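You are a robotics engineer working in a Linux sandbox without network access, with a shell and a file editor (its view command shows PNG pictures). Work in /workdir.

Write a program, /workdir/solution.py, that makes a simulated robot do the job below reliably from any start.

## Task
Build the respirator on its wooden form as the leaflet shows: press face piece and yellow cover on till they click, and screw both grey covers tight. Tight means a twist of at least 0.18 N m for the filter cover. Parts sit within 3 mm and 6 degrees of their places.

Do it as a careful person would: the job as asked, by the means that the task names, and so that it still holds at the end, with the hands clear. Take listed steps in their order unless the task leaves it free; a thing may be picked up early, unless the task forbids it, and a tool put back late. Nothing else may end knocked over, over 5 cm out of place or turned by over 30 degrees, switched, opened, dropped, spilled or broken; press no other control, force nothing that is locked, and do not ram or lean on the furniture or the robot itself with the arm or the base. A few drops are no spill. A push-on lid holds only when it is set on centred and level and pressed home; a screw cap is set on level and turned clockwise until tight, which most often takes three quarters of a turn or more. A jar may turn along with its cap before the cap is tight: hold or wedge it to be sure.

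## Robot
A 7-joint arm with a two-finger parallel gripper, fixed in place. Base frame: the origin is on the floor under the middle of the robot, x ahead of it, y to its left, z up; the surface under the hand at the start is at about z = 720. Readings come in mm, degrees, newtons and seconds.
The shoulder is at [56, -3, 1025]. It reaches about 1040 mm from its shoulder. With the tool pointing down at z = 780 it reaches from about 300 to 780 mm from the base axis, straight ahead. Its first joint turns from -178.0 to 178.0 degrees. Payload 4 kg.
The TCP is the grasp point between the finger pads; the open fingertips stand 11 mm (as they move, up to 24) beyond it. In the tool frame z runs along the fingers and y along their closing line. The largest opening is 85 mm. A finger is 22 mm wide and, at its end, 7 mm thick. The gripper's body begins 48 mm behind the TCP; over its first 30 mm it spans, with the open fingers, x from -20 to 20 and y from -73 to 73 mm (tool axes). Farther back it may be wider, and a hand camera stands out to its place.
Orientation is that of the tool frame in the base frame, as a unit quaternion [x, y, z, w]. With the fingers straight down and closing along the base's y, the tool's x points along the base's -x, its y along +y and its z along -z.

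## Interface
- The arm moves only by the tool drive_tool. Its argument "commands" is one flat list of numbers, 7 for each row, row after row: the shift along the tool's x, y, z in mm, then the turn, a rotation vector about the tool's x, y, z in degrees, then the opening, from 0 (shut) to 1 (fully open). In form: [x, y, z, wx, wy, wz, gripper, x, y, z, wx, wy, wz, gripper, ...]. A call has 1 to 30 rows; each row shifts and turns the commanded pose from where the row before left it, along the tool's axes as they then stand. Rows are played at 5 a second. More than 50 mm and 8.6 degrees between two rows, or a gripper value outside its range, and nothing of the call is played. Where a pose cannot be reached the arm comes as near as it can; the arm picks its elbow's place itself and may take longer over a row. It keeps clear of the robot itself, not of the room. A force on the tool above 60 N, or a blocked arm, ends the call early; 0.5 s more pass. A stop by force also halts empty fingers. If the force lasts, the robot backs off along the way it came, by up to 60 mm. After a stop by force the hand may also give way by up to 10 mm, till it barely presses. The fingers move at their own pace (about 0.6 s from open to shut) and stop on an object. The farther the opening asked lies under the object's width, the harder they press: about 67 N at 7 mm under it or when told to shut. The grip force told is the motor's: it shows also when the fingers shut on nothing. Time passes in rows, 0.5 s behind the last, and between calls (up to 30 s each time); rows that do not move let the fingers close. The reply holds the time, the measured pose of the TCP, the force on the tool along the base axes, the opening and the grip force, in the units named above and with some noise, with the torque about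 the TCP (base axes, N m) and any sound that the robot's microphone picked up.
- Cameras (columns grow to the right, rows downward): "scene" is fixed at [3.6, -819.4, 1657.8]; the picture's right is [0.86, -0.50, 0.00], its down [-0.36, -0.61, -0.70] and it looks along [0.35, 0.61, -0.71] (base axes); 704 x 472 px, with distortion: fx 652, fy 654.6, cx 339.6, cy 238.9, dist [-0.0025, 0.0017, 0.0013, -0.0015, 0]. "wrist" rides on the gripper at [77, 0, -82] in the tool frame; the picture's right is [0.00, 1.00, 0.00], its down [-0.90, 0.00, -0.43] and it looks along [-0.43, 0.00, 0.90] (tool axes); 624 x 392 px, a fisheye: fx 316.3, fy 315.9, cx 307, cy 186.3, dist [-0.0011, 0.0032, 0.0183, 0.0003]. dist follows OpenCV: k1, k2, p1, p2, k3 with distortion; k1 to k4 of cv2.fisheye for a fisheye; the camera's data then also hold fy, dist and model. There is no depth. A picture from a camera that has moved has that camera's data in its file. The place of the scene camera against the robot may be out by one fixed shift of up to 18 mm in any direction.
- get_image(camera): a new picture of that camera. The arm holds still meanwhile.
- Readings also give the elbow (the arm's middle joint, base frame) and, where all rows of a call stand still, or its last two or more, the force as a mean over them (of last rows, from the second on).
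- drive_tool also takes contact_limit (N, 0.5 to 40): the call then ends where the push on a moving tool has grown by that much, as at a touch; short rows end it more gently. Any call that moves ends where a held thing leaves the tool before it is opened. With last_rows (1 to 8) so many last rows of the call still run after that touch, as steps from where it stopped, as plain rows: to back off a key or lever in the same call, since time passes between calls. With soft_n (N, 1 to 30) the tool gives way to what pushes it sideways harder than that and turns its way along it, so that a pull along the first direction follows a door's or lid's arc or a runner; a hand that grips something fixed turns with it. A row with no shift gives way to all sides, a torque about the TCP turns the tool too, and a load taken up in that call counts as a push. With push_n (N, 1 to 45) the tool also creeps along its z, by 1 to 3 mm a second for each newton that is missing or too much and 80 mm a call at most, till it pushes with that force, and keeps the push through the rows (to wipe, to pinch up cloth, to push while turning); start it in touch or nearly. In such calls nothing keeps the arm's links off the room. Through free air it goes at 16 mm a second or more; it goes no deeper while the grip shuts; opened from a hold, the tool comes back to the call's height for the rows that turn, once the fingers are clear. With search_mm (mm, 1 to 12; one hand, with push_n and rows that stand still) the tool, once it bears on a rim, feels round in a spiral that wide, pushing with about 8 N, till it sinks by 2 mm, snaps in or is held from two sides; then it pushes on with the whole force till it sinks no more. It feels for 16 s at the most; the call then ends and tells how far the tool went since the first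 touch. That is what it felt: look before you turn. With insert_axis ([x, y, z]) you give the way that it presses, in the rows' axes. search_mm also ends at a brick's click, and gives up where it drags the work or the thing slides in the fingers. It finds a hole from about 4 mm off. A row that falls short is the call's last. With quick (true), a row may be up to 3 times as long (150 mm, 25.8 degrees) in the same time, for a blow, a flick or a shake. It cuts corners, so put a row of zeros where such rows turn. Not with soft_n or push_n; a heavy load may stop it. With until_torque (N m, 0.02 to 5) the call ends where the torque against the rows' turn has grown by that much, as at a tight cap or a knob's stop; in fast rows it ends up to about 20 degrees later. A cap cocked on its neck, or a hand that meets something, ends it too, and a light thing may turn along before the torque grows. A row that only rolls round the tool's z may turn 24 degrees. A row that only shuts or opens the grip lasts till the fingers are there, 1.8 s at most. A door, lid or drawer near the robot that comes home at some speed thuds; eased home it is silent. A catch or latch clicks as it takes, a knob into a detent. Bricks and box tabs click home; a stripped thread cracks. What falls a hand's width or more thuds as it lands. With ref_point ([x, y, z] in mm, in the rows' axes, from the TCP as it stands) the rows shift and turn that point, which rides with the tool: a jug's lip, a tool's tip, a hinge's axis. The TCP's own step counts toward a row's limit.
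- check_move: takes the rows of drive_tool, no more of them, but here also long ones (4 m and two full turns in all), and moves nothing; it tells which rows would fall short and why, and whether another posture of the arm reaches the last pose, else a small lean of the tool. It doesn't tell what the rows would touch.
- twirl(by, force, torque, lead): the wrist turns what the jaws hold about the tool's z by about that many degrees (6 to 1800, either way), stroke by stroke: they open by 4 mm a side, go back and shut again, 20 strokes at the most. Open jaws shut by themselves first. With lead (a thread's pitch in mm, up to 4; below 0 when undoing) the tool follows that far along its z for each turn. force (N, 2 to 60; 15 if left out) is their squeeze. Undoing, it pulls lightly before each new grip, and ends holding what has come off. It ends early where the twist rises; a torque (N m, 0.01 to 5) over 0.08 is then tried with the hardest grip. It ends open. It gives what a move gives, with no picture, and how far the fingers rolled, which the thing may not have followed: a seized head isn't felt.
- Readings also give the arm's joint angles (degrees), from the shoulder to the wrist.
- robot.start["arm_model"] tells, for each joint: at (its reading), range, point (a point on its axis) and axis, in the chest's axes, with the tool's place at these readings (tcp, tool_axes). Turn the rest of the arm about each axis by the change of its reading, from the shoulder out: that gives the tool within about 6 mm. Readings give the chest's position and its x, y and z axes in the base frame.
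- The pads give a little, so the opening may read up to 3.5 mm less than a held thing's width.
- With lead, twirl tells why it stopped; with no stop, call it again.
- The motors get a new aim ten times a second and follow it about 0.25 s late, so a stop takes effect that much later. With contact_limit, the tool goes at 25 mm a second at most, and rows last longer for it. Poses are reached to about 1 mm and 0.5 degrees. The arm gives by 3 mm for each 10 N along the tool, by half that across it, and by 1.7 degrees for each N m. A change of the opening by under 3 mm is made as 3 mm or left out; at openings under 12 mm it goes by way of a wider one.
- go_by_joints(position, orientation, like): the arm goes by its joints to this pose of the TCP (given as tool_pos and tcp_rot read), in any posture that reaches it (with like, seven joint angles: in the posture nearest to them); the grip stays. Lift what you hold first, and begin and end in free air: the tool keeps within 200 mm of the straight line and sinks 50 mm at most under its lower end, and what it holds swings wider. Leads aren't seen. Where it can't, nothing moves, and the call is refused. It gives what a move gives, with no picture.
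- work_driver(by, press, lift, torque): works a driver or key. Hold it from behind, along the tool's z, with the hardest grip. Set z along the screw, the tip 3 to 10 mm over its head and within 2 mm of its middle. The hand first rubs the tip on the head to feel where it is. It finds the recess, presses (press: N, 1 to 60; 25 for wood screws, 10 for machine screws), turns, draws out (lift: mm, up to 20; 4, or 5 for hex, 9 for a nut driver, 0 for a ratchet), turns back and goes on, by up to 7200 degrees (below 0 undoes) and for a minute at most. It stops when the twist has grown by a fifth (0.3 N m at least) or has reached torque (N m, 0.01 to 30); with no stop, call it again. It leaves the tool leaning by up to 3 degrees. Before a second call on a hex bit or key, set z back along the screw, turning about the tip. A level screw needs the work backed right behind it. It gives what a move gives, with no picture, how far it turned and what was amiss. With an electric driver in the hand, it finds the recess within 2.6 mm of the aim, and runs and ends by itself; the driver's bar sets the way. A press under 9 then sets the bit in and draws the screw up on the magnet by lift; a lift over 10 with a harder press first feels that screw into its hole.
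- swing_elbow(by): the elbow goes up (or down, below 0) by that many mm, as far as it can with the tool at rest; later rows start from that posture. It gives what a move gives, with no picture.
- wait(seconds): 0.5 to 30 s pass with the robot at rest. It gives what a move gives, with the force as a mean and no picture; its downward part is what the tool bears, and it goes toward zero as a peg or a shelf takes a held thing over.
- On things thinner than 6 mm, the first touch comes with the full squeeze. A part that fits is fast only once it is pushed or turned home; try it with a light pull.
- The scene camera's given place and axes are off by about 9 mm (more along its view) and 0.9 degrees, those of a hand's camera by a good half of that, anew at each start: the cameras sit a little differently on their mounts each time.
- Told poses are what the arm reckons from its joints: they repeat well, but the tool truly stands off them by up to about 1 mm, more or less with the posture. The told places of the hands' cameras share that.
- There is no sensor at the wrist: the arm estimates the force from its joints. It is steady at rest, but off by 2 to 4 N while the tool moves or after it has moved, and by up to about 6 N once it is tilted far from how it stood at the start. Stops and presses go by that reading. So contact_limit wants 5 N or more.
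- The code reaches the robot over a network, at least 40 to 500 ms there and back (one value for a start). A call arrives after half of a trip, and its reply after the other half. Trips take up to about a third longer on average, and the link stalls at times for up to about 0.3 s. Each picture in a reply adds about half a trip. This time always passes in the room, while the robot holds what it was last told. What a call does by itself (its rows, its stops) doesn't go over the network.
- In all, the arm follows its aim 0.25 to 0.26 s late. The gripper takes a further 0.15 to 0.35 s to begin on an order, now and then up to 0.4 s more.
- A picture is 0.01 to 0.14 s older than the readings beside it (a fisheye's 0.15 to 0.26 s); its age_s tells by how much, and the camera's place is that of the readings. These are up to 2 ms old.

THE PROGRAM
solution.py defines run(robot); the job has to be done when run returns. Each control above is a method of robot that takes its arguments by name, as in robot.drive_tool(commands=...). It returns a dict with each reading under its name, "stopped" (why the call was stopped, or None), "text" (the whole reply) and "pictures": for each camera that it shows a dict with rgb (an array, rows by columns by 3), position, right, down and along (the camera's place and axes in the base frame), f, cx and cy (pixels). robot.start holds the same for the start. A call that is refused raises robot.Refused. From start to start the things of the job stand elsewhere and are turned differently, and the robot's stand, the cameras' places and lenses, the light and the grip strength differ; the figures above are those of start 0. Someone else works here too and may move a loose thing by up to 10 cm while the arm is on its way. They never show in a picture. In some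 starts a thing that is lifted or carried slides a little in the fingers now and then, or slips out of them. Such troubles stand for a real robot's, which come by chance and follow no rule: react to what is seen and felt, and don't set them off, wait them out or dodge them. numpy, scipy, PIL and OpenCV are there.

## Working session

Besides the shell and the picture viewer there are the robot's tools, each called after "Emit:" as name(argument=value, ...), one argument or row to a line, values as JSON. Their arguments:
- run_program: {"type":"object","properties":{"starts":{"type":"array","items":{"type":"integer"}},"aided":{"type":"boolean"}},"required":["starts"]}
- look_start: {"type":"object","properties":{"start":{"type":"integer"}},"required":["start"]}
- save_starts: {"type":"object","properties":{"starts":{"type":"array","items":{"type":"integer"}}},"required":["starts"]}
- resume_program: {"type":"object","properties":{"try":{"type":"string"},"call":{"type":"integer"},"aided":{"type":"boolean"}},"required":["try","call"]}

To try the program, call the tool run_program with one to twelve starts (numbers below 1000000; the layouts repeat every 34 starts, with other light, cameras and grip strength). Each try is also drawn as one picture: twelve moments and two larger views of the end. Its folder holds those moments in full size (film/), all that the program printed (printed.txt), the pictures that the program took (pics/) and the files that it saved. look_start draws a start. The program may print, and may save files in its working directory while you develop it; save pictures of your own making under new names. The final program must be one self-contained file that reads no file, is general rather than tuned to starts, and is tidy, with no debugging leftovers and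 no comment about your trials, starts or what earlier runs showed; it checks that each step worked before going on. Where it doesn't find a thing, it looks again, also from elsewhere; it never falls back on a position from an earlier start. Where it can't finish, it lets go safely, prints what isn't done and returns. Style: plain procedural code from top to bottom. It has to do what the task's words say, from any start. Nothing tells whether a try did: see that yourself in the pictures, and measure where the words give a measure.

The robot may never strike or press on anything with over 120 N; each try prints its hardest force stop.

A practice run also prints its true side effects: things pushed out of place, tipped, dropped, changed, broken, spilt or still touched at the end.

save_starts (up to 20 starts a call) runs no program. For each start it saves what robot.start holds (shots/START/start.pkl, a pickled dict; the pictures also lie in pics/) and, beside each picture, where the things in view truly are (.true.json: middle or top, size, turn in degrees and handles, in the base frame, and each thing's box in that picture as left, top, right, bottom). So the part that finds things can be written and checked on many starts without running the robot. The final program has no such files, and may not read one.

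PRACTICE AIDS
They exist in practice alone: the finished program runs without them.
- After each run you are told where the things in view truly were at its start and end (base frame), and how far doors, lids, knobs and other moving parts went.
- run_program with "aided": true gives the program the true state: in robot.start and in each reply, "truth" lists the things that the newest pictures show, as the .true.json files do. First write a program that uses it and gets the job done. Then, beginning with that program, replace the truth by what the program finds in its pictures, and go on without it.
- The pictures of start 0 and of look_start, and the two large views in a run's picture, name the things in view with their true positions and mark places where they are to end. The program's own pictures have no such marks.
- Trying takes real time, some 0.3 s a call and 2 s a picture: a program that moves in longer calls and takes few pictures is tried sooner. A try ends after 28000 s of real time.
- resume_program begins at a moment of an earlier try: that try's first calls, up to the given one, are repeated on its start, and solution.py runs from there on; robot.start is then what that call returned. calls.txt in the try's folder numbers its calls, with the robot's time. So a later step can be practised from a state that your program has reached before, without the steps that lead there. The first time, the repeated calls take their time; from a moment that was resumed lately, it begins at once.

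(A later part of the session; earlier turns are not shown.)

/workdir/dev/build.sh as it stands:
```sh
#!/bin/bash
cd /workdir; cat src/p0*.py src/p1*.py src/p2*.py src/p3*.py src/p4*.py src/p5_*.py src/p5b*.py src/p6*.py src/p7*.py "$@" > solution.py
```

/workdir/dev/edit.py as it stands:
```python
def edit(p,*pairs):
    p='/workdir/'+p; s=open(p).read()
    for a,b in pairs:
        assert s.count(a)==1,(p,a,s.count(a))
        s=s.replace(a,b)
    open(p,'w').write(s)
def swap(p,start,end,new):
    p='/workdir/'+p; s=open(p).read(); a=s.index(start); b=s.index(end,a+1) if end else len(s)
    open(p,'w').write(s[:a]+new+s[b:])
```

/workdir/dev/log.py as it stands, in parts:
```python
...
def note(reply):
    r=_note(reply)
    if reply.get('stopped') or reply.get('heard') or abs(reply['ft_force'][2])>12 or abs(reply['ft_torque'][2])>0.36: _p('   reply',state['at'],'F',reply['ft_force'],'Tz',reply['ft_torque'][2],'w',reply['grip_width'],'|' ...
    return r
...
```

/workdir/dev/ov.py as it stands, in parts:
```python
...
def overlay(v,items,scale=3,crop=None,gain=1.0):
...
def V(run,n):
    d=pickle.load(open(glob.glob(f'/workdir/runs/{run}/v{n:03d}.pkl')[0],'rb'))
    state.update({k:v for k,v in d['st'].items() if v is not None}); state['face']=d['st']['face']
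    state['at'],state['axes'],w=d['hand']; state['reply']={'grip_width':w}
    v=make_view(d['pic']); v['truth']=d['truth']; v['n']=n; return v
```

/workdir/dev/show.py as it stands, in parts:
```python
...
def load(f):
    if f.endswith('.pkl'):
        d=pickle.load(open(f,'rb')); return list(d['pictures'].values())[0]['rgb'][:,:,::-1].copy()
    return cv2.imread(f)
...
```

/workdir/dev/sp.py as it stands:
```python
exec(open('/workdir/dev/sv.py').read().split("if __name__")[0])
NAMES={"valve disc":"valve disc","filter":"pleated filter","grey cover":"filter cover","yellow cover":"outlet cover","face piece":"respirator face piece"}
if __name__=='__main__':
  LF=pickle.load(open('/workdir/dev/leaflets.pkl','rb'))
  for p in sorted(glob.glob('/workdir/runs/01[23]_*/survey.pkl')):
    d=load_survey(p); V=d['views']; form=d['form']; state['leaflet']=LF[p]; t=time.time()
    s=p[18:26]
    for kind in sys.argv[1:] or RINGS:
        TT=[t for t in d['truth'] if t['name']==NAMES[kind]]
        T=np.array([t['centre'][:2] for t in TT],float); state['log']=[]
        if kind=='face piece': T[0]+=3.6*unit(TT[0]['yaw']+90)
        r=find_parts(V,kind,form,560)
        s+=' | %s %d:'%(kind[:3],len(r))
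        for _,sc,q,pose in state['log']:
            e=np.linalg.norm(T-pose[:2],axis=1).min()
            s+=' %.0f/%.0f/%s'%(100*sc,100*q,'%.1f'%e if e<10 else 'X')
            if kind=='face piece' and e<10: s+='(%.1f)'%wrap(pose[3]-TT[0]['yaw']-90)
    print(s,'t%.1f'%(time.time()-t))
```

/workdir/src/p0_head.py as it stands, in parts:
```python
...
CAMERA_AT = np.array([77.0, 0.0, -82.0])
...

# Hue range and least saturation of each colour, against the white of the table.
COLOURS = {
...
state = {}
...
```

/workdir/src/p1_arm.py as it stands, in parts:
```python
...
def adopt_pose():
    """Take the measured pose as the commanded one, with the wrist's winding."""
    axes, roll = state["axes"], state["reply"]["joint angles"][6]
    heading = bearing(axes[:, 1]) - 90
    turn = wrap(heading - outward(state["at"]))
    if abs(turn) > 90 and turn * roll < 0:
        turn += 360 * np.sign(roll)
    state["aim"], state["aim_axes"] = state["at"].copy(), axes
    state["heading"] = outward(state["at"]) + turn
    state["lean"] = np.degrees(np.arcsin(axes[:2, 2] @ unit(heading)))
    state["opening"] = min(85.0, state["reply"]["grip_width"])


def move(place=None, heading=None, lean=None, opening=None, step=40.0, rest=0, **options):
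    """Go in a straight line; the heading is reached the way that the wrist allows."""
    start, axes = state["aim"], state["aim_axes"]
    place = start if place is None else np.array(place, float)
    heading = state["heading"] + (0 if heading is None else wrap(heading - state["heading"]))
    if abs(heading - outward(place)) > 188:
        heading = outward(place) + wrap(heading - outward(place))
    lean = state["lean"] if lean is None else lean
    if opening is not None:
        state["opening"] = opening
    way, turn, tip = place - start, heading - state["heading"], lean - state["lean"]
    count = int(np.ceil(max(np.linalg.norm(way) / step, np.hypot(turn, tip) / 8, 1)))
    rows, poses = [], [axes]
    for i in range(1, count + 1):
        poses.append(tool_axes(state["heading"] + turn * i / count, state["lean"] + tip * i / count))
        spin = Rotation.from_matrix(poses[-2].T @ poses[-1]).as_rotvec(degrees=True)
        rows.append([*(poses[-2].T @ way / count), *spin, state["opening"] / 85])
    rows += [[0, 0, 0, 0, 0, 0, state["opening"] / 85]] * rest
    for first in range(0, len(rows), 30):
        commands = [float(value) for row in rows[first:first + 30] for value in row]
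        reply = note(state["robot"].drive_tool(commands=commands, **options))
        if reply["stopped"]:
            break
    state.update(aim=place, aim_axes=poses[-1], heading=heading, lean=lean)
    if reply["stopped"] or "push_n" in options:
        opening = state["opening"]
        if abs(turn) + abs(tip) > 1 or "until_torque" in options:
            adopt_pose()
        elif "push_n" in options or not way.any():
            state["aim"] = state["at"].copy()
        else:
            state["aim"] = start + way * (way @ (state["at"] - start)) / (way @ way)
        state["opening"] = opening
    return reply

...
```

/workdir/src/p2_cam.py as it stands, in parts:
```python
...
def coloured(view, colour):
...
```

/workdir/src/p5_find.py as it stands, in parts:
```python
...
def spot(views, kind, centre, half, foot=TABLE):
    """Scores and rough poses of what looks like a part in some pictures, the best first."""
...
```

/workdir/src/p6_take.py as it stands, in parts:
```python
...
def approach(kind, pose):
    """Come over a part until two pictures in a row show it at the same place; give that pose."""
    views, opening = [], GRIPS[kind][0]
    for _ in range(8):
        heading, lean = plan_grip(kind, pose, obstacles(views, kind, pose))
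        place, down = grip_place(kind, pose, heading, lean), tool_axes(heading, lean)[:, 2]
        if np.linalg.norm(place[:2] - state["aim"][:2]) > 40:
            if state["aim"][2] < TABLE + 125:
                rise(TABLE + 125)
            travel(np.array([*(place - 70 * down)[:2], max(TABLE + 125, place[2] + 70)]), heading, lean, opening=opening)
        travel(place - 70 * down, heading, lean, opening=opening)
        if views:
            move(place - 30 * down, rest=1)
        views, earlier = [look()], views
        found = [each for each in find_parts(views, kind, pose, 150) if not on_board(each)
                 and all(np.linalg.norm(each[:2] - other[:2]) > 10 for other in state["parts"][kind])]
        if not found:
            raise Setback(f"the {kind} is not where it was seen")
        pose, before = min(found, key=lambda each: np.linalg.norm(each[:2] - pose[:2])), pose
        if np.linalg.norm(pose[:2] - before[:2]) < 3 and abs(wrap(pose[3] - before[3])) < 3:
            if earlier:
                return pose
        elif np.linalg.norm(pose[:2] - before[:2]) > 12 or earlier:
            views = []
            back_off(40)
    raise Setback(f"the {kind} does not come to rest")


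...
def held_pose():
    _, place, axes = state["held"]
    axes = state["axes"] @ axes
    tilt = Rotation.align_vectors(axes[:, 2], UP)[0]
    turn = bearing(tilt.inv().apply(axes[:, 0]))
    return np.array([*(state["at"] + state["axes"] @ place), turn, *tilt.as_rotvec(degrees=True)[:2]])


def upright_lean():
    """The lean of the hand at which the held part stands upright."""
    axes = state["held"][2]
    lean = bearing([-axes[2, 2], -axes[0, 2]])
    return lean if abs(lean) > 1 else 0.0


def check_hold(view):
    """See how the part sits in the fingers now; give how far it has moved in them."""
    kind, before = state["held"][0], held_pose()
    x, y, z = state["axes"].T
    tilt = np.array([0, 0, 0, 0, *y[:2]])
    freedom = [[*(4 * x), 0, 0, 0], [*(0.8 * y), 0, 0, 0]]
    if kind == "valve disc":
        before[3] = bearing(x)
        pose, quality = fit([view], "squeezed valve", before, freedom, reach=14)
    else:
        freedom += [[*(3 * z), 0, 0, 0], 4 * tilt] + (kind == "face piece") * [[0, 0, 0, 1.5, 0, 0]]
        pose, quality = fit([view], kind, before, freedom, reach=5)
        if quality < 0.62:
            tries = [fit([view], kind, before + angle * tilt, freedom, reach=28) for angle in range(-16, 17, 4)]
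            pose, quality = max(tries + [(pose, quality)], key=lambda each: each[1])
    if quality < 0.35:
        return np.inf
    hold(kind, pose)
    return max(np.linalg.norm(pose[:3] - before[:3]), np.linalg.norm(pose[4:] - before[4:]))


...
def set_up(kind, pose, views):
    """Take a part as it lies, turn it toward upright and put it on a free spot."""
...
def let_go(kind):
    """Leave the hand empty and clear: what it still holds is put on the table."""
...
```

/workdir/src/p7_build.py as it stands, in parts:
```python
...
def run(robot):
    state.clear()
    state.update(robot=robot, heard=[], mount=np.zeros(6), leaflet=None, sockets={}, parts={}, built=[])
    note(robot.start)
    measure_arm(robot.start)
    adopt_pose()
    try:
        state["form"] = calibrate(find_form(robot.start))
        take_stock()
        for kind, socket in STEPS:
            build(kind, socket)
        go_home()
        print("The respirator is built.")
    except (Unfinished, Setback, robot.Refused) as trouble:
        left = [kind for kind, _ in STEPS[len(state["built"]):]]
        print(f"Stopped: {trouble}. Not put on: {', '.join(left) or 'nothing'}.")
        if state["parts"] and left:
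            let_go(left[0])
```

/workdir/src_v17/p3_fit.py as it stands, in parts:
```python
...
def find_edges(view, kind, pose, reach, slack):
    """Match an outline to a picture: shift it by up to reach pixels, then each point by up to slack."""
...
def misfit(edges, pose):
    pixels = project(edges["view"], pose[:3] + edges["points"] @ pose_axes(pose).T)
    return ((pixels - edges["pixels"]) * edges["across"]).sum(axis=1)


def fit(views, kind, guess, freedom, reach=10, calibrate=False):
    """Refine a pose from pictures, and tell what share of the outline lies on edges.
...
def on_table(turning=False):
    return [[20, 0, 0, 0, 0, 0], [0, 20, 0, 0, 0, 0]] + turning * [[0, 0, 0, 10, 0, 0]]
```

```bash
cd /workdir; cat dev/ov.py; cat > dev/t8.py <<'E'
import sys,glob,pickle; sys.path.insert(0,'dev')
from ov import *
kinds=sys.argv[1].split(',')
for kind in kinds:
  R=[]
  for run in sorted(glob.glob('runs/021_*')):
    for f in sorted(glob.glob(run+'/v*.pkl')):
        d=pickle.load(open(f,'rb'))
        if not d['st']['held'] or d['st']['held'][0]!=kind: continue
        v=V(run.split('/')[1],int(f[-7:-4]))
        state['at'],state['axes']=d['hand'][:2]
        b=held_pose(); check_hold(v); p=held_pose()
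        dd=(p-b)[:3]@state['axes']
        # per ring residual at believed pose
        e=find_edges(v,kind,p,0.5,1.25)
        m=misfit(e,b); pts=e['points']; key=np.round(np.column_stack([np.hypot(pts[:,0],pts[:,1]),pts[:,2]]),1)
        out=[]
        if kind!='face piece':
          for k in np.unique(key,axis=0):
            s=(key==k).all(1)&(e['weight']>0.3)
            out.append(np.median(m[s]) if s.sum()>3 else np.nan)
        print(run[9:],f[-7:-4],kind,np.round(dd,1),'tilt',np.round((p-b)[4:]@state['axes'][:2,1],1),'mount',np.round(state['mount'][:3],1),np.round(out,1))
        R.append(dd)
  print(kind,np.median(R,axis=0),np.std(R,axis=0), np.unique(key,axis=0).tolist() if kind!='face piece' else '')
E
python dev/t8.py "filter,grey cover,yellow cover,face piece"
```

```text
exec(open('/workdir/dev/sp.py').read().split("if __name__=='__main__':\n  LF")[0])
def old_view(f,w=85):
    d=pickle.load(open(f,'rb'))
    state['at']=np.array(d['p']); state['axes']=np.array(d['R']); state['reply']={'grip_width':w}
    return make_view(d['pictures']['wrist'])
def overlay(v,items,scale=3,crop=None,gain=1.0):
    im=(np.clip(v['rgb']*gain,0,1)**0.7*255).astype(np.uint8)[:,:,::-1]
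    im=cv2.resize(im,None,fx=scale,fy=scale,interpolation=cv2.INTER_CUBIC); allp=[]
    for kind,pose in items:
        e=find_edges(v,kind,pose,0.5,1.25); m=misfit(e,pose)
        px=project(v,pose[:3]+e['points']@pose_axes(pose).T); allp.append(px)
        for p,w,mm,s in zip(px,e['weight'],m,e['seen']):
            c=(0,255,0) if w>0.3 and abs(mm)<0.9 else (0,0,255) if s else (255,0,0)
            cv2.circle(im,tuple(np.rint((p+0.5)*scale-0.5).astype(int).tolist()),1,c,-1)
    if crop is None:
        a=np.concatenate(allp); crop=[*np.maximum(a.min(0)-25,0),*(a.max(0)+25)]
    c=(np.array(crop)*scale).astype(int)
    return im[c[1]:c[3],c[0]:c[2]]
def V(run,n):
    d=pickle.load(open(glob.glob(f'/workdir/runs/{run}/v{n:03d}.pkl')[0],'rb'))
    state.update({k:v for k,v in d['st'].items() if v is not None}); state['face']=d['st']['face']
    state['at'],state['axes'],w=d['hand']; state['reply']={'grip_width':w}
    v=make_view(d['pic']); v['truth']=d['truth']; v['n']=n; return v
start0 038 filter [ 1.1  1.  -1.6] tilt 0.7 mount [-0.7 -0.3  8.9] [ 0.7 -0.6  0.5  1.1]
start0 043 filter [ 1.5  0.5 -1.9] tilt 0.5 mount [-0.7 -0.3  8.9] [0.4 0.5 1.6 1. ]
start10 035 filter [ 1.9  0.2 -1.8] tilt 0.7 mount [-0.  -5.7  3. ] [0.2 1.2 1.9 0.2]
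start10 044 filter [ 1.2  0.3 -1.5] tilt 0.7 mount [-0.  -5.7  3. ] [-0.  -0.1  0.9  0.9]
start10 051 filter [ 1.3 -0.3 -2. ] tilt 0.6 mount [-0.  -5.7  3. ] [ 0.5 -0.3  0.4  1.5]
start13 037 filter [ 1.5 -1.1 -1.4] tilt 0.7 mount [-4.3  4.6 -6.4] [ 0.3  1.4  1.8 -0. ]
start13 042 filter [ 1.7 -0.4 -1.8] tilt 0.9 mount [-4.3  4.6 -6.4] [0.1 1.2 1.8 0.1]
start14 037 filter [ 1.  -0.  -1.5] tilt 0.6 mount [0.4 3.7 5.1] [0.3 0.  0.8 0.9]
start14 042 filter [ 0.8  0.2 -1.5] tilt 0.7 mount [0.4 3.7 5.1] [ 0.5 -0.6  0.4  1.2]
start4 035 filter [ 1.4 -0.  -1.6] tilt 0.5 mount [-0.1 -2.8 11.1] [0.1 0.7 1.4 0.7]
start4 040 filter [-1.7 -0.   1. ] tilt -2.0 mount [-0.1 -2.8 11.1] [ 0.5  nan -2.   0.6]
start4 057 filter [ 1.4 -0.5 -2. ] tilt 0.5 mount [-0.1 -2.8 11.1] [0.7 0.1 0.9 1.7]
start5 037 filter [ 1.8 -0.4 -1.7] tilt 1.0 mount [ 0.2  3.6 -2.5] [ 0.1  1.3  1.9 -0.1]
start5 042 filter [ 0.3 -0.4 -1.9] tilt 0.7 mount [ 0.2  3.6 -2.5] [ 1.1 -2.2 -1.   2.5]
start6 035 filter [ 1.2  0.5 -1.8] tilt 0.8 mount [ 0.6 -7.3 -1.2] [ 0.  -0.4  0.4  1.3]
start6 040 filter [ 1.7  0.2 -2. ] tilt 1.0 mount [ 0.6 -7.3 -1.2] [ 0.3 -0.2  0.9  1. ]
start6 049 filter [ 1.9  0.4 -2. ] tilt 1.0 mount [ 0.6 -7.3 -1.2] [-0.1  0.4  1.4  0.5]
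start7 035 filter [ 1.2  0.5 -1.8] tilt 0.5 mount [ 0.6 -2.  10.6] [0.3 0.  0.8 1.5]
start7 040 filter [ 1.   0.1 -1.9] tilt 0.5 mount [ 0.6 -2.  10.6] [ 0.6 -0.6  0.3  1.8]
filter [ 1.33  0.12 -1.77] [0.78 0.47 0.64] [[9.0, 22.0], [23.9, 19.2], [24.0, 0.6], [24.0, 21.8]]
start0 048 grey cover [ 0.8  0.9 -1.5] tilt 0.3 mount [-0.7 -0.3  8.9] [ 0.   1.   0.5  1.   0.4 -0.2]
start0 053 grey cover [ 1.1  0.3 -1.4] tilt 0.4 mount [-0.7 -0.3  8.9] [ 0.2  1.   0.3  1.   1.2 -0.4]
start10 056 grey cover [ 1.3  0.3 -1.3] tilt 0.4 mount [-0.  -5.7  3. ] [ 0.3  0.6  0.7  0.5  1.3 -0.2]
start10 061 grey cover [ 0.9 -0.4 -0.9] tilt 0.2 mount [-0.  -5.7  3. ] [ 0.2  0.5  0.3  0.4  1.  -0.1]
start13 050 grey cover [ 1.  -0.  -1.1] tilt 0.3 mount [-4.3  4.6 -6.4] [ 0.2  0.5  0.4  0.6  1.4 -0.4]
start13 055 grey cover [ 1.2  0.4 -1.4] tilt 0.5 mount [-4.3  4.6 -6.4] [-0.1  0.5  0.4  0.5  1.3 -1. ]
start14 049 grey cover [ 0.3 -0.1 -1. ] tilt 0.1 mount [0.4 3.7 5.1] [0.1 0.8 0.4 0.3 0.1 0.2]
start14 062 grey cover [ 0.8  0.3 -1.3] tilt 0.4 mount [0.4 3.7 5.1] [ 0.2  0.9  0.7  0.7  0.6 -0.4]
start4 062 grey cover [ 0.8 -0.3 -1.7] tilt 0.0 mount [-0.1 -2.8 11.1] [0.3 1.3 0.9 0.4 0.2 1.6]
start4 075 grey cover [ 1.9 -0.1 -1.5] tilt 0.2 mount [-0.1 -2.8 11.1] [ 0.4  0.9  0.6  1.3  3.1 -0.7]
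start5 050 grey cover [ 0.7 -0.3 -1. ] tilt 0.6 mount [ 0.2  3.6 -2.5] [0.1 0.6 0.4 0.1 0.5 0.2]
start5 055 grey cover [ 1.1  0.1 -1.2] tilt 0.8 mount [ 0.2  3.6 -2.5] [ 0.1  0.4  0.5  0.2  1.3 -0.5]
start6 054 grey cover [ 0.9  0.5 -1.4] tilt 0.4 mount [ 0.6 -7.3 -1.2] [0.4 0.6 0.4 0.5 0.3 0.4]
start6 061 grey cover [ 1.2  0.4 -1.9] tilt 0.1 mount [ 0.6 -7.3 -1.2] [0.3 1.2 0.8 1.1 0.6 nan]
start7 045 grey cover [ 0.7  0.9 -1.1] tilt 0.2 mount [ 0.6 -2.  10.6] [-0.1  0.7  0.9  0.9  0.8  0.6]
start7 052 grey cover [ 0.4  0.2 -1.2] tilt -0.0 mount [ 0.6 -2.  10.6] [0.3 0.9 0.7 1.3 0.1 nan]
grey cover [ 0.93  0.22 -1.29] [0.37 0.38 0.27] [[8.2, 23.7], [16.6, 23.7], [19.3, 23.7], [27.6, 23.7], [29.5, 0.0], [29.5, 23.7]]
start0 058 yellow cover [ 1.6  0.5 -2.1] tilt -0.0 mount [-0.7 -0.3  8.9] [1.1 1.4 0.5]
start10 066 yellow cover [ 1.9  0.1 -2. ] tilt -0.1 mount [-0.  -5.7  3. ] [1.  1.8 0.4]
start13 060 yellow cover [ 1.3 -0.2 -1.8] tilt 0.0 mount [-4.3  4.6 -6.4] [0.7 1.  0.6]
start4 080 yellow cover [ 1.  -0.7 -1.9] tilt -0.5 mount [-0.1 -2.8 11.1] [0.8 0.3 2.2]
start5 062 yellow cover [ 0.8  0.1 -1.4] tilt -0.2 mount [ 0.2  3.6 -2.5] [0.3 0.3 0.9]
start6 066 yellow cover [ 1.2  0.2 -1.4] tilt -0.6 mount [ 0.6 -7.3 -1.2] [1.  0.8 0.3]
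start7 059 yellow cover [ 0.9  0.1 -1.4] tilt -0.4 mount [ 0.6 -2.  10.6] [0.8 0.6 0.9]
yellow cover [ 1.18  0.09 -1.8 ] [0.37 0.34 0.3 ] [[17.0, 21.8], [19.1, 1.0], [19.1, 21.0]]
start0 015 face piece [-0.7  0.3  0.2] tilt -0.7 mount [-0.7 -0.3  8.9] []
start10 015 face piece [-0.8  0.2  0.6] tilt -0.8 mount [-0.  -5.7  3. ] []
start13 015 face piece [-1.2 -0.2  0.7] tilt -0.8 mount [-4.3  4.6 -6.4] []
start14 015 face piece [-0.8  0.2  0.3] tilt -0.7 mount [0.4 3.7 5.1] []
start4 015 face piece [-1.   0.1  0. ] tilt -0.7 mount [-0.1 -2.8 11.1] []
start5 015 face piece [-1.6 -0.1  0.9] tilt -1.0 mount [ 0.2  3.6 -2.5] []
start6 015 face piece [-1.6  0.6  0.7] tilt -1.2 mount [ 0.6 -7.3 -1.2] []
start7 015 face piece [-1.1 -0.1  0.2] tilt -0.9 mount [ 0.6 -2.  10.6] []
face piece [-1.04  0.13  0.43] [0.32 0.22 0.27] 
```

```bash
cd /workdir; cat dev/r1.py; python - <<'E'
import pickle
d=pickle.load(open('/workdir/shots/0/start.pkl','rb'))
import pprint; pprint.pprint(d['arm_model'],width=200)
E
cat > dev/res.py <<'E'

def run(robot):
    state.clear()
    state.update(robot=robot, heard=[])
    state.update({k:v for k,v in pickle.load(open('/workdir/runs/021_start14/v078.pkl','rb'))['st'].items() if v is not None})
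    note(robot.start); adopt_pose()
    _n=globals()['note']
    def n2(r):
        x=_n(r); print(state['at'],r['joint angles'],r['ft_force'],r['stopped'],'|',[l for l in r['text'].splitlines() if 'row' in l or 'short' in l]); return x
    globals()['note']=n2
    pose=np.array([555.3,62.3,740.6,0,-8.8,87.3])
    try: set_up('yellow cover',pose,[])
    except Setback as e: print(e, state['aim']); print(state['reply']['text'])
E
dev/build.sh dev/log.py dev/res.py
```

```text
import pickle
np.set_printoptions(precision=2,suppress=True,linewidth=200)
def run(robot):
    state.update(robot=robot,heard=[],mount=np.zeros(6)); note(robot.start); measure_arm(robot.start); adopt_pose()
    form=find_form(robot.start); form=calibrate(form)
    print('form',form[[0,1,3]],'mount',state['mount'])
    views=[]
    for left,turn in((-380,90),(-290,90),(-200,90),(200,-90),(290,-90),(380,-90)):
        views.append(look_from(beside(form,-20,left),TABLE+290,form[3]+turn))
        if state['reply']['stopped']: print(state['reply']['stopped'])
    views.append(look_from(beside(form,100,0),TABLE+290,form[3]+180))
    pickle.dump(dict(form=form,mount=state['mount'],views=[{k:v for k,v in w.items() if k not in('tone','hsv','open')}|{'rgb':w['rgb'].astype(np.float16)} for w in views],truth=robot.get_image(camera='scene')['truth']),open('survey.pkl','wb'))
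{'at': [-53.36, 15.26, 0.3, 83.83, -0.11, 80.84, -126.45],
 'axis': [[0.0, 0.0, 1.0], [0.8024, 0.5967, 0.0], [-0.157, 0.2112, -0.9647], [0.8055, 0.5926, -0.0014], [-0.585, 0.7955, 0.1579], [0.8057, 0.5924, 0.0005], [-0.0012, 0.0008, 1.0]],
 'point': [[60.0, 0.0, -128.4], [55.7, -3.2, 0.0], [83.6, -51.4, 203.0], [121.8, -92.1, 405.9], [248.9, -254.1, 373.0], [311.0, -338.3, 356.3], [311.3, -338.3, 188.8]],
 'range': [[-175.0, 175.0], [-126.0, 126.0], [-175.0, 175.0], [2.0, 145.0], [-175.0, 175.0], [-117.0, 117.0], [-175.0, 175.0]],
 'slides': [False, False, False, False, False, False, False],
 'tcp': [311.5, -338.4, 46.8],
 'tool_axes': [[-1.0, 0.0021, -0.0012], [0.0021, 1.0, -0.0008], [0.0012, -0.0008, -1.0]]}
```

Emit:
resume_program(
  try="021_start14",
  call=373,
  aided=true,
)

```text
start 14: the program crashed; ended at 704 s after 7 calls; force stops 0; side effects: rp vent is still touched; picture: runs/022_start14/film.png
truly, at the start (base frame, mm): valve disc middle [392.0, 513.0, 729.0], turned -166.0 degrees; valve disc middle [638.0, 445.0, 729.0], turned 47.0 degrees; valve disc middle [397.0, 258.0, 729.0], turned -133.0 degrees; pleated filter middle [599.0, 147.0, 731.0], turned -3.0 degrees; pleated filter middle [406.0, 184.0, 731.0], turned 131.0 degrees; respirator face piece middle [282.0, 414.0, 751.0], turned 107.0 degrees; filter cover middle [689.0, 227.0, 732.0], turned 140.0 degrees; filter cover middle [673.0, 392.0, 732.0], turned 52.0 degrees; outlet cover middle [573.0, 33.0, 731.0], turned 106.0 degrees; glove pack middle [735.0, 57.0, 739.0], turned 44.0 degrees
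truly, at the end (base frame, mm): valve disc middle [467.0, 326.0, 788.0], turned -176.0 degrees; pleated filter middle [534.0, 331.0, 794.0], turned 27.0 degrees; pleated filter middle [472.0, 392.0, 794.0], turned 147.0 degrees; respirator face piece middle [501.0, 360.0, 764.0], turned -45.0 degrees; filter cover middle [535.0, 331.0, 796.0], turned 155.0 degrees; filter cover middle [472.0, 393.0, 796.0], turned 66.0 degrees; outlet cover middle [567.0, 62.0, 739.0], turned -83.0 degrees; glove pack middle [735.0, 58.0, 739.0], turned 43.0 degrees; thermometer box middle [806.0, -14.0, 740.0], turned 46.0 degrees; brown carton left bottom flap middle [850.0, -203.0, 728.0], turned to 0.0 degrees (shut 90.0, open 0.0); brown carton left wall middle [909.0, -145.0, 728.0], turned to 2.0 degrees (shut 90.0, open 0.0); brown carton front bottom flap middle [872.0, -231.0, 722.0], turned to 0.0 degrees (shut 90.0, open 0.0); brown carton left top flap middle [967.0, -87.0, 728.0], turned to 0.0 degrees (shut 90.0, open 0.0); brown carton middle [933.0, -170.0, 722.0], turned -45.0 degrees
truly, parts that move: brown carton left wall turns from 90 (shut) to 0 (open) degrees: 2 at the start, 2 to 2 on the way, 2 at the end; brown carton left bottom flap turns from 90 (shut) to 0 (open) degrees: 0 at the start, 0 to 0 on the way, 0 at the end; brown carton left top flap turns from 90 (shut) to 0 (open) degrees: 0 at the start, 0 to 0 on the way, 0 at the end; brown carton front bottom flap turns from 90 (shut) to 0 (open) degrees: 0 at the start, 0 to 0 on the way, 0 at the end; brown carton front top flap turns from 90 (shut) to 0 (open) degrees: 0 at the start, 0 to 0 on the way, 0 at the end
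[562.3  23.2 870.3] [39.2, 52.1, 68.7, 91.2, -50.3, 72.7, -74.5] [1.2, 4.1, 0.0] None | []
[605.4  66.2 870.1] [28.8, 46.2, 41.2, 80.0, -31.6, 65.7, 22.5] [-0.1, 1.3, -1.3] None | []
[605.5  66.9 870.1] [11.6, 69.4, 23.3, 28.3, -18.7, 114.4, 5.7] [-0.6, 1.2, -1.0] None | []
[605.1  67.3 807.3] [12.2, 72.6, 22.5, 32.8, -18.7, 107.0, 6.2] [0.3, 3.6, -0.7] None | []
[589.2  65.8 779.8] [13.5, 71.3, 22.3, 41.7, -18.2, 99.8, 7.6] [-0.2, 3.6, -0.3] None | []
[575.1  64.4 756.2] [14.3, 70.9, 22.0, 47.8, -18.1, 94.5, 8.5] [-1.6, 1.2, -1.4] None | []
[575.4  64.  756.2] [14.3, 70.8, 22.0, 47.8, -18.1, 94.4, 8.6] [-1.9, 1.7, -1.2] None | []
Traceback (most recent call last):
  File "solution.py", line 1428, in run
    try: set_up('yellow cover',pose,[])
         ~~~~~~^^^^^^^^^^^^^^^^^^^^^^^^
  File "solution.py", line 1110, in set_up
    set_down(end)
    ~~~~~~~~^^^^^
  File "solution.py", line 1360, in g
    try: r=f(*a,**k)
           ~^^^^^^^^
  File "solution.py", line 1028, in set_down
    place, heading = free_spot(lean)
                     ~~~~~~~~~^^^^^^
  File "solution.py", line 1360, in g
    try: r=f(*a,**k)
           ~^^^^^^^^
  File "solution.py", line 1011, in free_spot
    room, columns = state["room"], np.array(known_columns())
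                    ~~~~~^^^^^^^^
KeyError: 'room'
```

```bash
cd /workdir; python - <<'E'
import pickle,numpy as np
for n in range(66,80):
    d=pickle.load(open('/workdir/runs/021_start14/v%03d.pkl'%n,'rb')); print(n,d['hand'][0],np.round(d['hand'][1][:,2],3))
E
grep -E "^ ?6[2-6][0-9]\." runs/021_start14/log.txt | grep -v "   fit" | cut -c1-220
cat > dev/res.py <<'E'

def run(robot):
    state.clear()
    state.update(robot=robot, heard=[])
    state.update({k:v for k,v in pickle.load(open('/workdir/runs/021_start14/v072.pkl','rb'))['st'].items() if v is not None})
    note(robot.start); adopt_pose()
    state['room']=np.array([[556.2+10,58.3,150.]])
    _m=globals()['move']
    def m2(*a,**k):
        r=_m(*a,**k); print(state['at'],state['at']-state['aim'],'%.0f %.0f'%(state['heading'],state['lean']),np.round(r['joint angles']),(r['stopped'] or '')[:60],'|',[l[:100] for l in r['text'].splitlines() if 'row' in l or 'short' in l]); return r
    globals()['move']=m2
    pose=np.array([628.5,164.8,743.,0.,165.8,58.6])
    try: set_up('yellow cover',pose,[]); let_go('yellow cover')
    except Setback as e: print(e, state['aim']); print(state['reply']['text'])
E
dev/build.sh dev/log.py dev/res.py; grep " 62[89]" runs/021_start14/calls.txt
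```

```text
66 [571.7  33.7 779.9] [ 0.  0. -1.]
67 [ 538.3  179.7 1000.4] [ 0.002 -0.001 -1.   ]
68 [ 528.   157.7 1000.2] [ 0.002  0.    -1.   ]
69 [548.5 146.7 999.7] [ 0.001  0.004 -1.   ]
70 [596.5 193.9 844.1] [ 0.001 -0.003 -1.   ]
71 [672.3 175.6 845.2] [-0.004 -0.003 -1.   ]
72 [617.8 118.7 843.7] [ 0.  0. -1.]
73 [540.9  74.4 985.7] [ 0.003 -0.003 -1.   ]
74 [525.4  55.  985.3] [-0.002  0.002 -1.   ]
75 [544.3  40.  985.6] [ 0.    -0.003 -1.   ]
76 [553.3 100.1 830.4] [ 0.  0. -1.]
77 [624.7  70.6 830.2] [-0.     0.002 -1.   ]
78 [562.2  23.3 830.2] [ 0.004  0.001 -1.   ]
79 [603.6  83.8 985. ] [ 0.004 -0.004 -1.   ]
 628.8 how_it_lies [[{},{},{}],yellow cover,[628.8 163. 712. 0. 0. 0. ]] -> [[628.5 164.8 743. 0. 165.8 58.6],1.43]
 628.8 EXAMINE yellow cover 70 guess [628.8 163.  712. ] got (array([628.8, 164. , 732. ]), 'tilt 176') truth ([630.0, 164.0, 731.0], 180)
 628.8 plan_righting [yellow cover,[628.5 164.8 743. 0. 165.8 58.6],arr] -> [[633.1 151.9 746.2],109.48,40,-45.81,56,0,37.90]
 643.0 grip [yellow cover,[628.5 164.8 743. 0. 165.8 58.6],[633.1 151.9 746.2],109.48,0,37.90] -> None
 643.0 free_spot [-45.81] -> [[566. 60.1],186.76]
 657.4    reply [552.3  58.6 753.8] F [-0.7, -1.1, 3.5] Tz -0.01 w 38.4 | in row 13: the force on the tool changed by as much as was asked | None []
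 660.3 set_down [-45.81] -> [556.2 58.3 720. 77.1 0. 0. ]
 661.5    reply [517.4  53.7 787.5] F [-1.4, 1.1, 0.8] Tz -0.38 w 52.8 |  | None []
340 628.8 s drive_tool
341 628.9 s get_image
```

Emit:
resume_program(
  try="021_start14",
  call=341,
  aided=true,
)

```text
start 14: the program ran to its end; ended at 664 s after 19 calls; force stops 0; side effects: none; picture: runs/023_start14/film.png
truly, at the start (base frame, mm): valve disc middle [392.0, 513.0, 729.0], turned -166.0 degrees; valve disc middle [638.0, 445.0, 729.0], turned 47.0 degrees; valve disc middle [397.0, 258.0, 729.0], turned -133.0 degrees; pleated filter middle [599.0, 147.0, 731.0], turned -3.0 degrees; pleated filter middle [406.0, 184.0, 731.0], turned 131.0 degrees; respirator face piece middle [282.0, 414.0, 751.0], turned 107.0 degrees; filter cover middle [689.0, 227.0, 732.0], turned 140.0 degrees; filter cover middle [673.0, 392.0, 732.0], turned 52.0 degrees; outlet cover middle [573.0, 33.0, 731.0], turned 106.0 degrees; glove pack middle [735.0, 57.0, 739.0], turned 44.0 degrees
truly, at the end (base frame, mm): valve disc middle [467.0, 326.0, 788.0], turned -176.0 degrees; pleated filter middle [534.0, 331.0, 794.0], turned 27.0 degrees; pleated filter middle [472.0, 392.0, 794.0], turned 147.0 degrees; respirator face piece middle [501.0, 360.0, 764.0], turned -45.0 degrees; filter cover middle [535.0, 331.0, 796.0], turned 155.0 degrees; filter cover middle [472.0, 393.0, 796.0], turned 66.0 degrees; outlet cover middle [566.0, 62.0, 739.0], turned -84.0 degrees; glove pack middle [735.0, 57.0, 739.0], turned 44.0 degrees; thermometer box middle [806.0, -14.0, 740.0], turned 46.0 degrees; brown carton left bottom flap middle [850.0, -203.0, 728.0], turned to 0.0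 degrees (shut 90.0, open 0.0)
truly, parts that move: brown carton left wall turns from 90 (shut) to 0 (open) degrees: 2 at the start, 2 to 2 on the way, 2 at the end; brown carton left bottom flap turns from 90 (shut) to 0 (open) degrees: 0 at the start, 0 to 0 on the way, 0 at the end; brown carton left top flap turns from 90 (shut) to 0 (open) degrees: 0 at the start, 0 to 0 on the way, 0 at the end; brown carton front bottom flap turns from 90 (shut) to 0 (open) degrees: 0 at the start, 0 to 0 on the way, 0 at the end; brown carton front top flap turns from 90 (shut) to 0 (open) degrees: 0 at the start, 0 to 0 on the way, 0 at the end
[617.4 119.6 870.8] [-0.4  0.4  0.8] 76 0 [ 32.  48.  39.  75. -30.  67. -95.]  | []
[645.8 115.9 870.7] [-0.1  0.3  0.7] 109 0 [ 25.  50.  30.  67. -24.  69. -66.]  | []
[646.4 117.1 871.3] [0.5 1.5 1.3] 109 40 [ -2.  61.  12.  53. -45.  91. -52.]  | []
[646.2 115.8 792.9] [0.3 0.2 0.7] 109 40 [ -1.  67.  13.  55. -47.  85. -47.]  | []
[639.7 134.9 768.5] [ 0.7 -0.1  0.8] 109 40 [  0.  68.  12.  58. -47.  81. -46.]  | []
[633.9 152.2 747.7] [0.9 0.2 1.5] 109 40 [  2.  69.  12.  60. -48.  78. -45.]  | []
[633.8 152.2 748.1] [0.8 0.2 1.9] 109 40 [  2.  69.  12.  60. -48.  78. -45.]  | []
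[633.2 151.4 866.5] [ 0.2 -0.6  1.5] 109 40 [  2.  59.  12.  58. -46.  87. -52.]  | []
[633.5 151.4 865.8] [ 0.5 -0.6  0.8] 109 0 [ 30.  50.  31.  69. -25.  68. -69.]  | []
[552.3  57.7 865.9] [0.1 0.2 0.9] 187 0 [13. 36. 11. 92. -8. 53.  7.]  | []
[552.   57.7 865.1] [-0.2  0.2  0.1] 187 -46 [ -2.  31. -12. 138.  -9. -35.  10.]  | []
[552.6  58.1 784.4] [0.4 0.6 0.4] 187 -46 [ -1.  48. -10. 139.  -6. -52.  10.]  | []
[551.9  57.5 753.3] [-0.3 -0.   0. ] 187 -46 [ -1.  54. -10. 138.  -5. -58.   9.] stopped in row 13: the force on the tool changed by as much  | ['stopped in row 13: the force on the tool changed by as much as was asked; the commanded pose now lie']
[551.9  57.5 753.3] [-0.3 -0.   0. ] 187 -46 [ -1.  54. -10. 138.  -5. -58.   9.]  | []
[526.7  54.7 778.2] [-0.5  0.   0.5] 187 -46 [ -1.  50. -10. 144.  -6. -59.   9.]  | []
[518.2  53.5 786.8] [ 15.9   1.7 -15.3] 187 -46 [-10.  51. -22. 145. -12. -61.  20.]  | ['out of reach, approached as far as the arm can: row 1 (row 1: joint 4 at its end (1 is at the should']
[518.3  53.1 855.4] [ 16.    1.3 -14.6] 187 -46 [-18.  36. -32. 144. -21. -46.  26.]  | []
[517.8  53.  855.7] [ 15.5   1.2 -14.3] 187 0 [ 27.  35.  30. 100. -22.  50.  20.]  | []
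[517.7  54.1 855.1] [ 15.4   2.3 -14.9] 187 0 [ 27.  35.  30. 100. -22.  51.  20.]  | []
```

```bash
cd /workdir; python - <<'E'
import sys; sys.path.insert(0,'dev')
from edit import *
edit('src/p1_arm.py',('''        state["opening"] = opening
    return reply
''','''        state["opening"] = opening
    elif np.linalg.norm(state["at"] - place) > 4 + 0.35 * np.linalg.norm(reply["ft_force"]) or "out of reach" in reply["text"]:
        adopt_pose()
    return reply
'''),
('''    if reply["stopped"] or "push_n" in options:
        opening = state["opening"]
        if abs''','''    if reply["stopped"] or "push_n" in options:
        if abs'''),
('''        state["opening"] = opening
    elif np.linalg''','''    elif np.linalg'''),
('''    state["opening"] = min(85.0, state["reply"]["grip_width"])
''',''))
edit('src/p7_build.py',('''    adopt_pose()
    return abs(reply["fingers rolled"])''','''    adopt_pose()
    state["opening"] = reply["grip_width"]
    return abs(reply["fingers rolled"])'''),
('''sockets={}, parts={}, built=[])''','''sockets={}, parts={}, built=[], opening=85.0)'''))
edit('src/p6_take.py',('''            pose, quality = max(tries + [(pose, quality)], key=lambda each: each[1])
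    if quality < 0.35:
        return np.inf
''','''            pose, quality = max(tries + [(pose, quality)], key=lambda each: each[1])
        if kind != "face piece":
            pose[:3] -= GLARE * state["axes"] @ CAMERA_AT / np.linalg.norm(CAMERA_AT)
    if quality < 0.35:
        return np.inf
'''),("abs(lean) > 1 else 0.0","abs(lean) > 1.5 else 0.0"))
edit('src/p0_head.py',('''# Hue range and least''','''# How much nearer than it is a light part looks in the fingers, against the dark face piece.
GLARE = 1.9

# Hue range and least'''))
E
sed -n 35,75p src/p1_arm.py; cat dev/sp.py | head -12; dev/build.sh; python dev/t8.py "filter,grey cover,yellow cover" | grep -E "^(filter|grey|yellow)"
```

```text
    """Take the measured pose as the commanded one, with the wrist's winding."""
    axes, roll = state["axes"], state["reply"]["joint angles"][6]
    heading = bearing(axes[:, 1]) - 90
    turn = wrap(heading - outward(state["at"]))
    if abs(turn) > 90 and turn * roll < 0:
        turn += 360 * np.sign(roll)
    state["aim"], state["aim_axes"] = state["at"].copy(), axes
    state["heading"] = outward(state["at"]) + turn
    state["lean"] = np.degrees(np.arcsin(axes[:2, 2] @ unit(heading)))


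def move(place=None, heading=None, lean=None, opening=None, step=40.0, rest=0, **options):
    """Go in a straight line; the heading is reached the way that the wrist allows."""
    start, axes = state["aim"], state["aim_axes"]
    place = start if place is None else np.array(place, float)
    heading = state["heading"] + (0 if heading is None else wrap(heading - state["heading"]))
    if abs(heading - outward(place)) > 188:
        heading = outward(place) + wrap(heading - outward(place))
    lean = state["lean"] if lean is None else lean
    if opening is not None:
        state["opening"] = opening
    way, turn, tip = place - start, heading - state["heading"], lean - state["lean"]
    count = int(np.ceil(max(np.linalg.norm(way) / step, np.hypot(turn, tip) / 8, 1)))
    rows, poses = [], [axes]
    for i in range(1, count + 1):
        poses.append(tool_axes(state["heading"] + turn * i / count, state["lean"] + tip * i / count))
        spin = Rotation.from_matrix(poses[-2].T @ poses[-1]).as_rotvec(degrees=True)
        rows.append([*(poses[-2].T @ way / count), *spin, state["opening"] / 85])
    rows += [[0, 0, 0, 0, 0, 0, state["opening"] / 85]] * rest
    for first in range(0, len(rows), 30):
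        commands = [float(value) for row in rows[first:first + 30] for value in row]
        reply = note(state["robot"].drive_tool(commands=commands, **options))
        if reply["stopped"]:
            break
    state.update(aim=place, aim_axes=poses[-1], heading=heading, lean=lean)
    if reply["stopped"] or "push_n" in options:
        if abs(turn) + abs(tip) > 1 or "until_torque" in options:
            adopt_pose()
        elif "push_n" in options or not way.any():
            state["aim"] = state["at"].copy()
        else:
exec(open('/workdir/dev/sv.py').read().split("if __name__")[0])
NAMES={"valve disc":"valve disc","filter":"pleated filter","grey cover":"filter cover","yellow cover":"outlet cover","face piece":"respirator face piece"}
if __name__=='__main__':
  LF=pickle.load(open('/workdir/dev/leaflets.pkl','rb'))
  for p in sorted(glob.glob('/workdir/runs/01[23]_*/survey.pkl')):
    d=load_survey(p); V=d['views']; form=d['form']; state['leaflet']=LF[p]; t=time.time()
    s=p[18:26]
    for kind in sys.argv[1:] or RINGS:
        TT=[t for t in d['truth'] if t['name']==NAMES[kind]]
        T=np.array([t['centre'][:2] for t in TT],float); state['log']=[]
        if kind=='face piece': T[0]+=3.6*unit(TT[0]['yaw']+90)
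        r=find_parts(V,kind,form,560)
filter [ 0.03  0.12 -0.39] [0.78 0.47 0.64] [[9.0, 22.0], [23.9, 19.2], [24.0, 0.6], [24.0, 21.8]]
grey cover [-0.38  0.22  0.09] [0.37 0.38 0.27] [[8.2, 23.7], [16.6, 23.7], [19.3, 23.7], [27.6, 23.7], [29.5, 0.0], [29.5, 23.7]]
yellow cover [-0.12  0.09 -0.41] [0.37 0.34 0.3 ] [[17.0, 21.8], [19.1, 1.0], [19.1, 21.0]]
```

```bash
cd /workdir; cat > dev/t9.py <<'E'
import sys; sys.path.insert(0,'dev')
from ov import *
v=V('021_start4',66)
pose=np.array([699.2,265.5,720,0,0,0.])
print(spot([v],'grey cover',pose,150)[:3])
print(fit([v],'grey cover',pose,on_table(),4))
a=overlay(v,[('grey cover',pose)],scale=2,crop=[0,0,624,392])
m=cv2.resize((coloured(v,'ribbed')*255).astype(np.uint8),None,fx=2,fy=2)
cv2.imwrite('dev/t.png',np.vstack([a,cv2.cvtColor(m,cv2.COLOR_GRAY2BGR)])[::1,::1])
E
python dev/t9.py
```

```text
[(np.float32(0.79531425), array([701.7, 265.5, 720. ,   0. ,   0. ,   0. ]))]
(array([698.02, 264.86, 720.  ,   0.  ,   0.  ,   0.  ]), np.float64(0.38461538461538464))
```

View /workdir/dev/t.png

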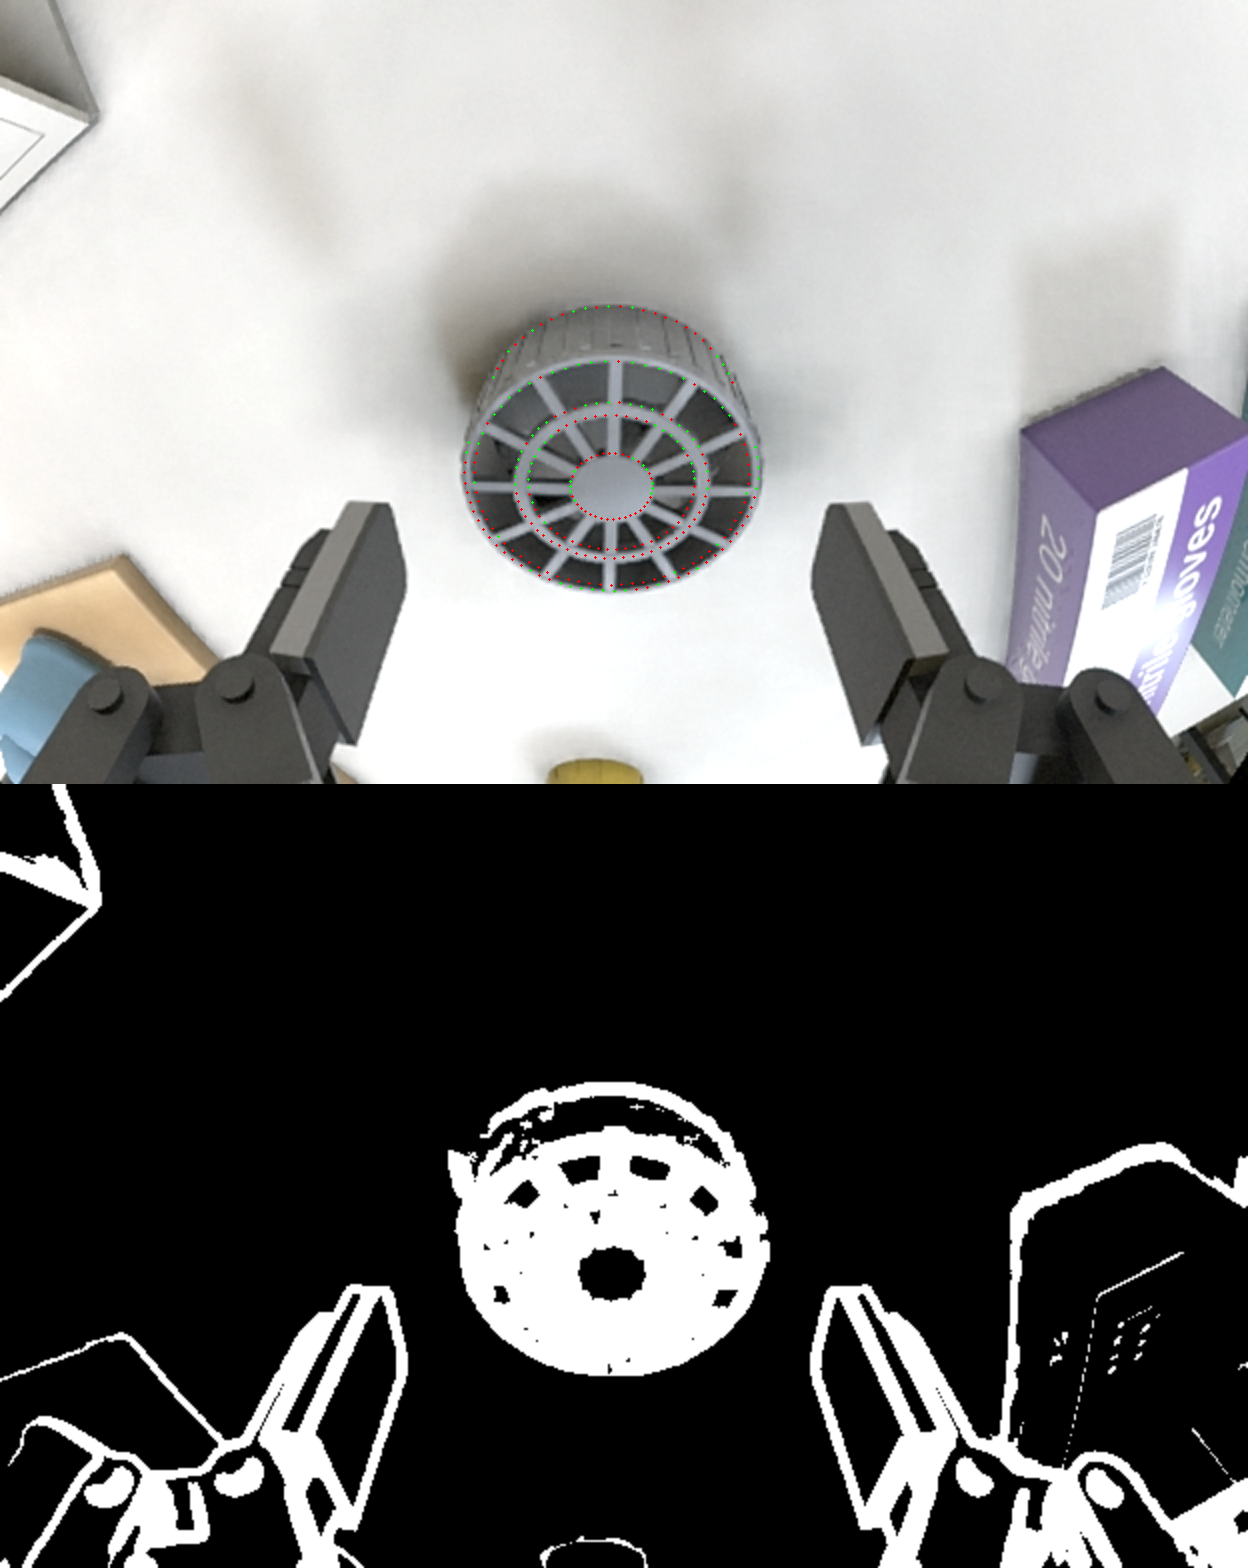

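```bash
cd /workdir; cat > dev/t9.py <<'E'
import sys; sys.path.insert(0,'dev')
from ov import *
v=V('021_start4',66)
print(v['hand'][0],v['age_s'] if 'age_s' in v else None)
pose=np.array([699.2,265.5,720,0,0,0.])
for dx in (-2,-1,0,1,2,3):
    print(dx,[ (lambda r:(np.round(r[0][:2],1).tolist(),round(r[1],2)))(fit([v],'grey cover',pose+[dx*.92,dx*.39,0,0,0,0],on_table(),r)) for r in (1,4,9)])
print(fit([v],'grey cover',pose,np.diag([20,20,5,0,0,0])[:3],4))
import glob
Q=[]
for run in sorted(glob.glob('runs/021_*')):
    for f in sorted(glob.glob(run+'/v*.pkl')):
        d=pickle.load(open(f,'rb'))
        if d['st']['held'] or d['hand'][0][2]>800 or abs(d['hand'][2]-76)>2: continue
        v=V(run[5:],int(f[-7:-4])); r=spot([v],'grey cover',v['hand'][0],100)
        if not r: continue
        p,q=fit([v],'grey cover',r[0][1],on_table(),8); p2,q2=fit([v],'grey cover',p,np.diag([20,20,5,0,0,0])[:3],3)
        print(run[9:],f[-7:-4],'%.2f %.2f'%(r[0][0],q),'free z',np.round((p2-p)[:3],1),'%.2f'%q2)
E
python dev/t9.py
```

```text
[699.2 265.7 775. ] 0.207
-2 [([697.9, 265.0], np.float64(0.41)), ([697.9, 265.0], np.float64(0.41)), ([698.0, 264.8], np.float64(0.38))]
-1 [([697.9, 264.9], np.float64(0.39)), ([697.9, 264.8], np.float64(0.4)), ([697.9, 264.8], np.float64(0.4))]
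0 [([697.9, 265.0], np.float64(0.38)), ([698.0, 264.9], np.float64(0.38)), ([698.2, 264.7], np.float64(0.38))]
1 [([698.0, 264.8], np.float64(0.39)), ([698.4, 264.7], np.float64(0.37)), ([698.4, 264.7], np.float64(0.36))]
2 [([699.1, 265.3], np.float64(0.37)), ([697.9, 265.1], np.float64(0.4)), ([698.5, 264.7], np.float64(0.36))]
3 [([700.4, 265.8], np.float64(0.34)), ([698.0, 265.3], np.float64(0.4)), ([698.1, 264.8], np.float64(0.37))]
(array([700.38, 265.83, 722.74,   0.  ,   0.  ,   0.  ]), np.float64(0.7859531772575251))
start0 047 0.83 0.83 free z [ 0.2 -0.1  0.5] 0.81
start0 052 0.83 0.75 free z [ 0.5 -0.4  1. ] 0.80
start10 055 0.82 0.74 free z [0.3 0.3 0.5] 0.75
start10 060 0.82 0.77 free z [0.4 0.1 0.7] 0.81
start13 047 0.85 0.78 free z [0.3 0.1 0.8] 0.82
start13 049 0.84 0.73 free z [ 0.5 -0.1  0.8] 0.77
start13 054 0.85 0.78 free z [-0. -0. -0.] 0.78
start14 046 0.83 0.75 free z [0.1 0.  0.2] 0.76
start14 048 0.72 0.67 free z [ 0.3 -0.1  0.7] 0.73
start14 053 0.83 0.74 free z [0.2 0.1 0.4] 0.75
start14 061 0.82 0.73 free z [0.3 0.1 0.6] 0.77
start4 061 0.82 0.58 free z [0.8 0.5 1.4] 0.81
start4 066 0.80 0.37 free z [2.  1.1 2.7] 0.79
start4 074 0.80 0.46 free z [1.9 0.7 2.1] 0.80
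start5 046 0.84 0.78 free z [0.  0.4 0.8] 0.80
start5 049 0.83 0.80 free z [0.1 0.  0.2] 0.78
start5 054 0.86 0.76 free z [0.2 0.3 0.7] 0.76
start6 053 0.81 0.70 free z [0.1 0.  0.3] 0.72
start6 058 0.83 0.64 free z [ 0.4 -0.   1.1] 0.70
start6 060 0.83 0.64 free z [ 0.4 -0.1  0.8] 0.71
start7 044 0.81 0.74 free z [0.2 0.1 0.3] 0.75
start7 049 0.84 0.74 free z [0.3 0.  0.8] 0.80
start7 051 0.85 0.74 free z [0.3 0.  0.6] 0.77
```

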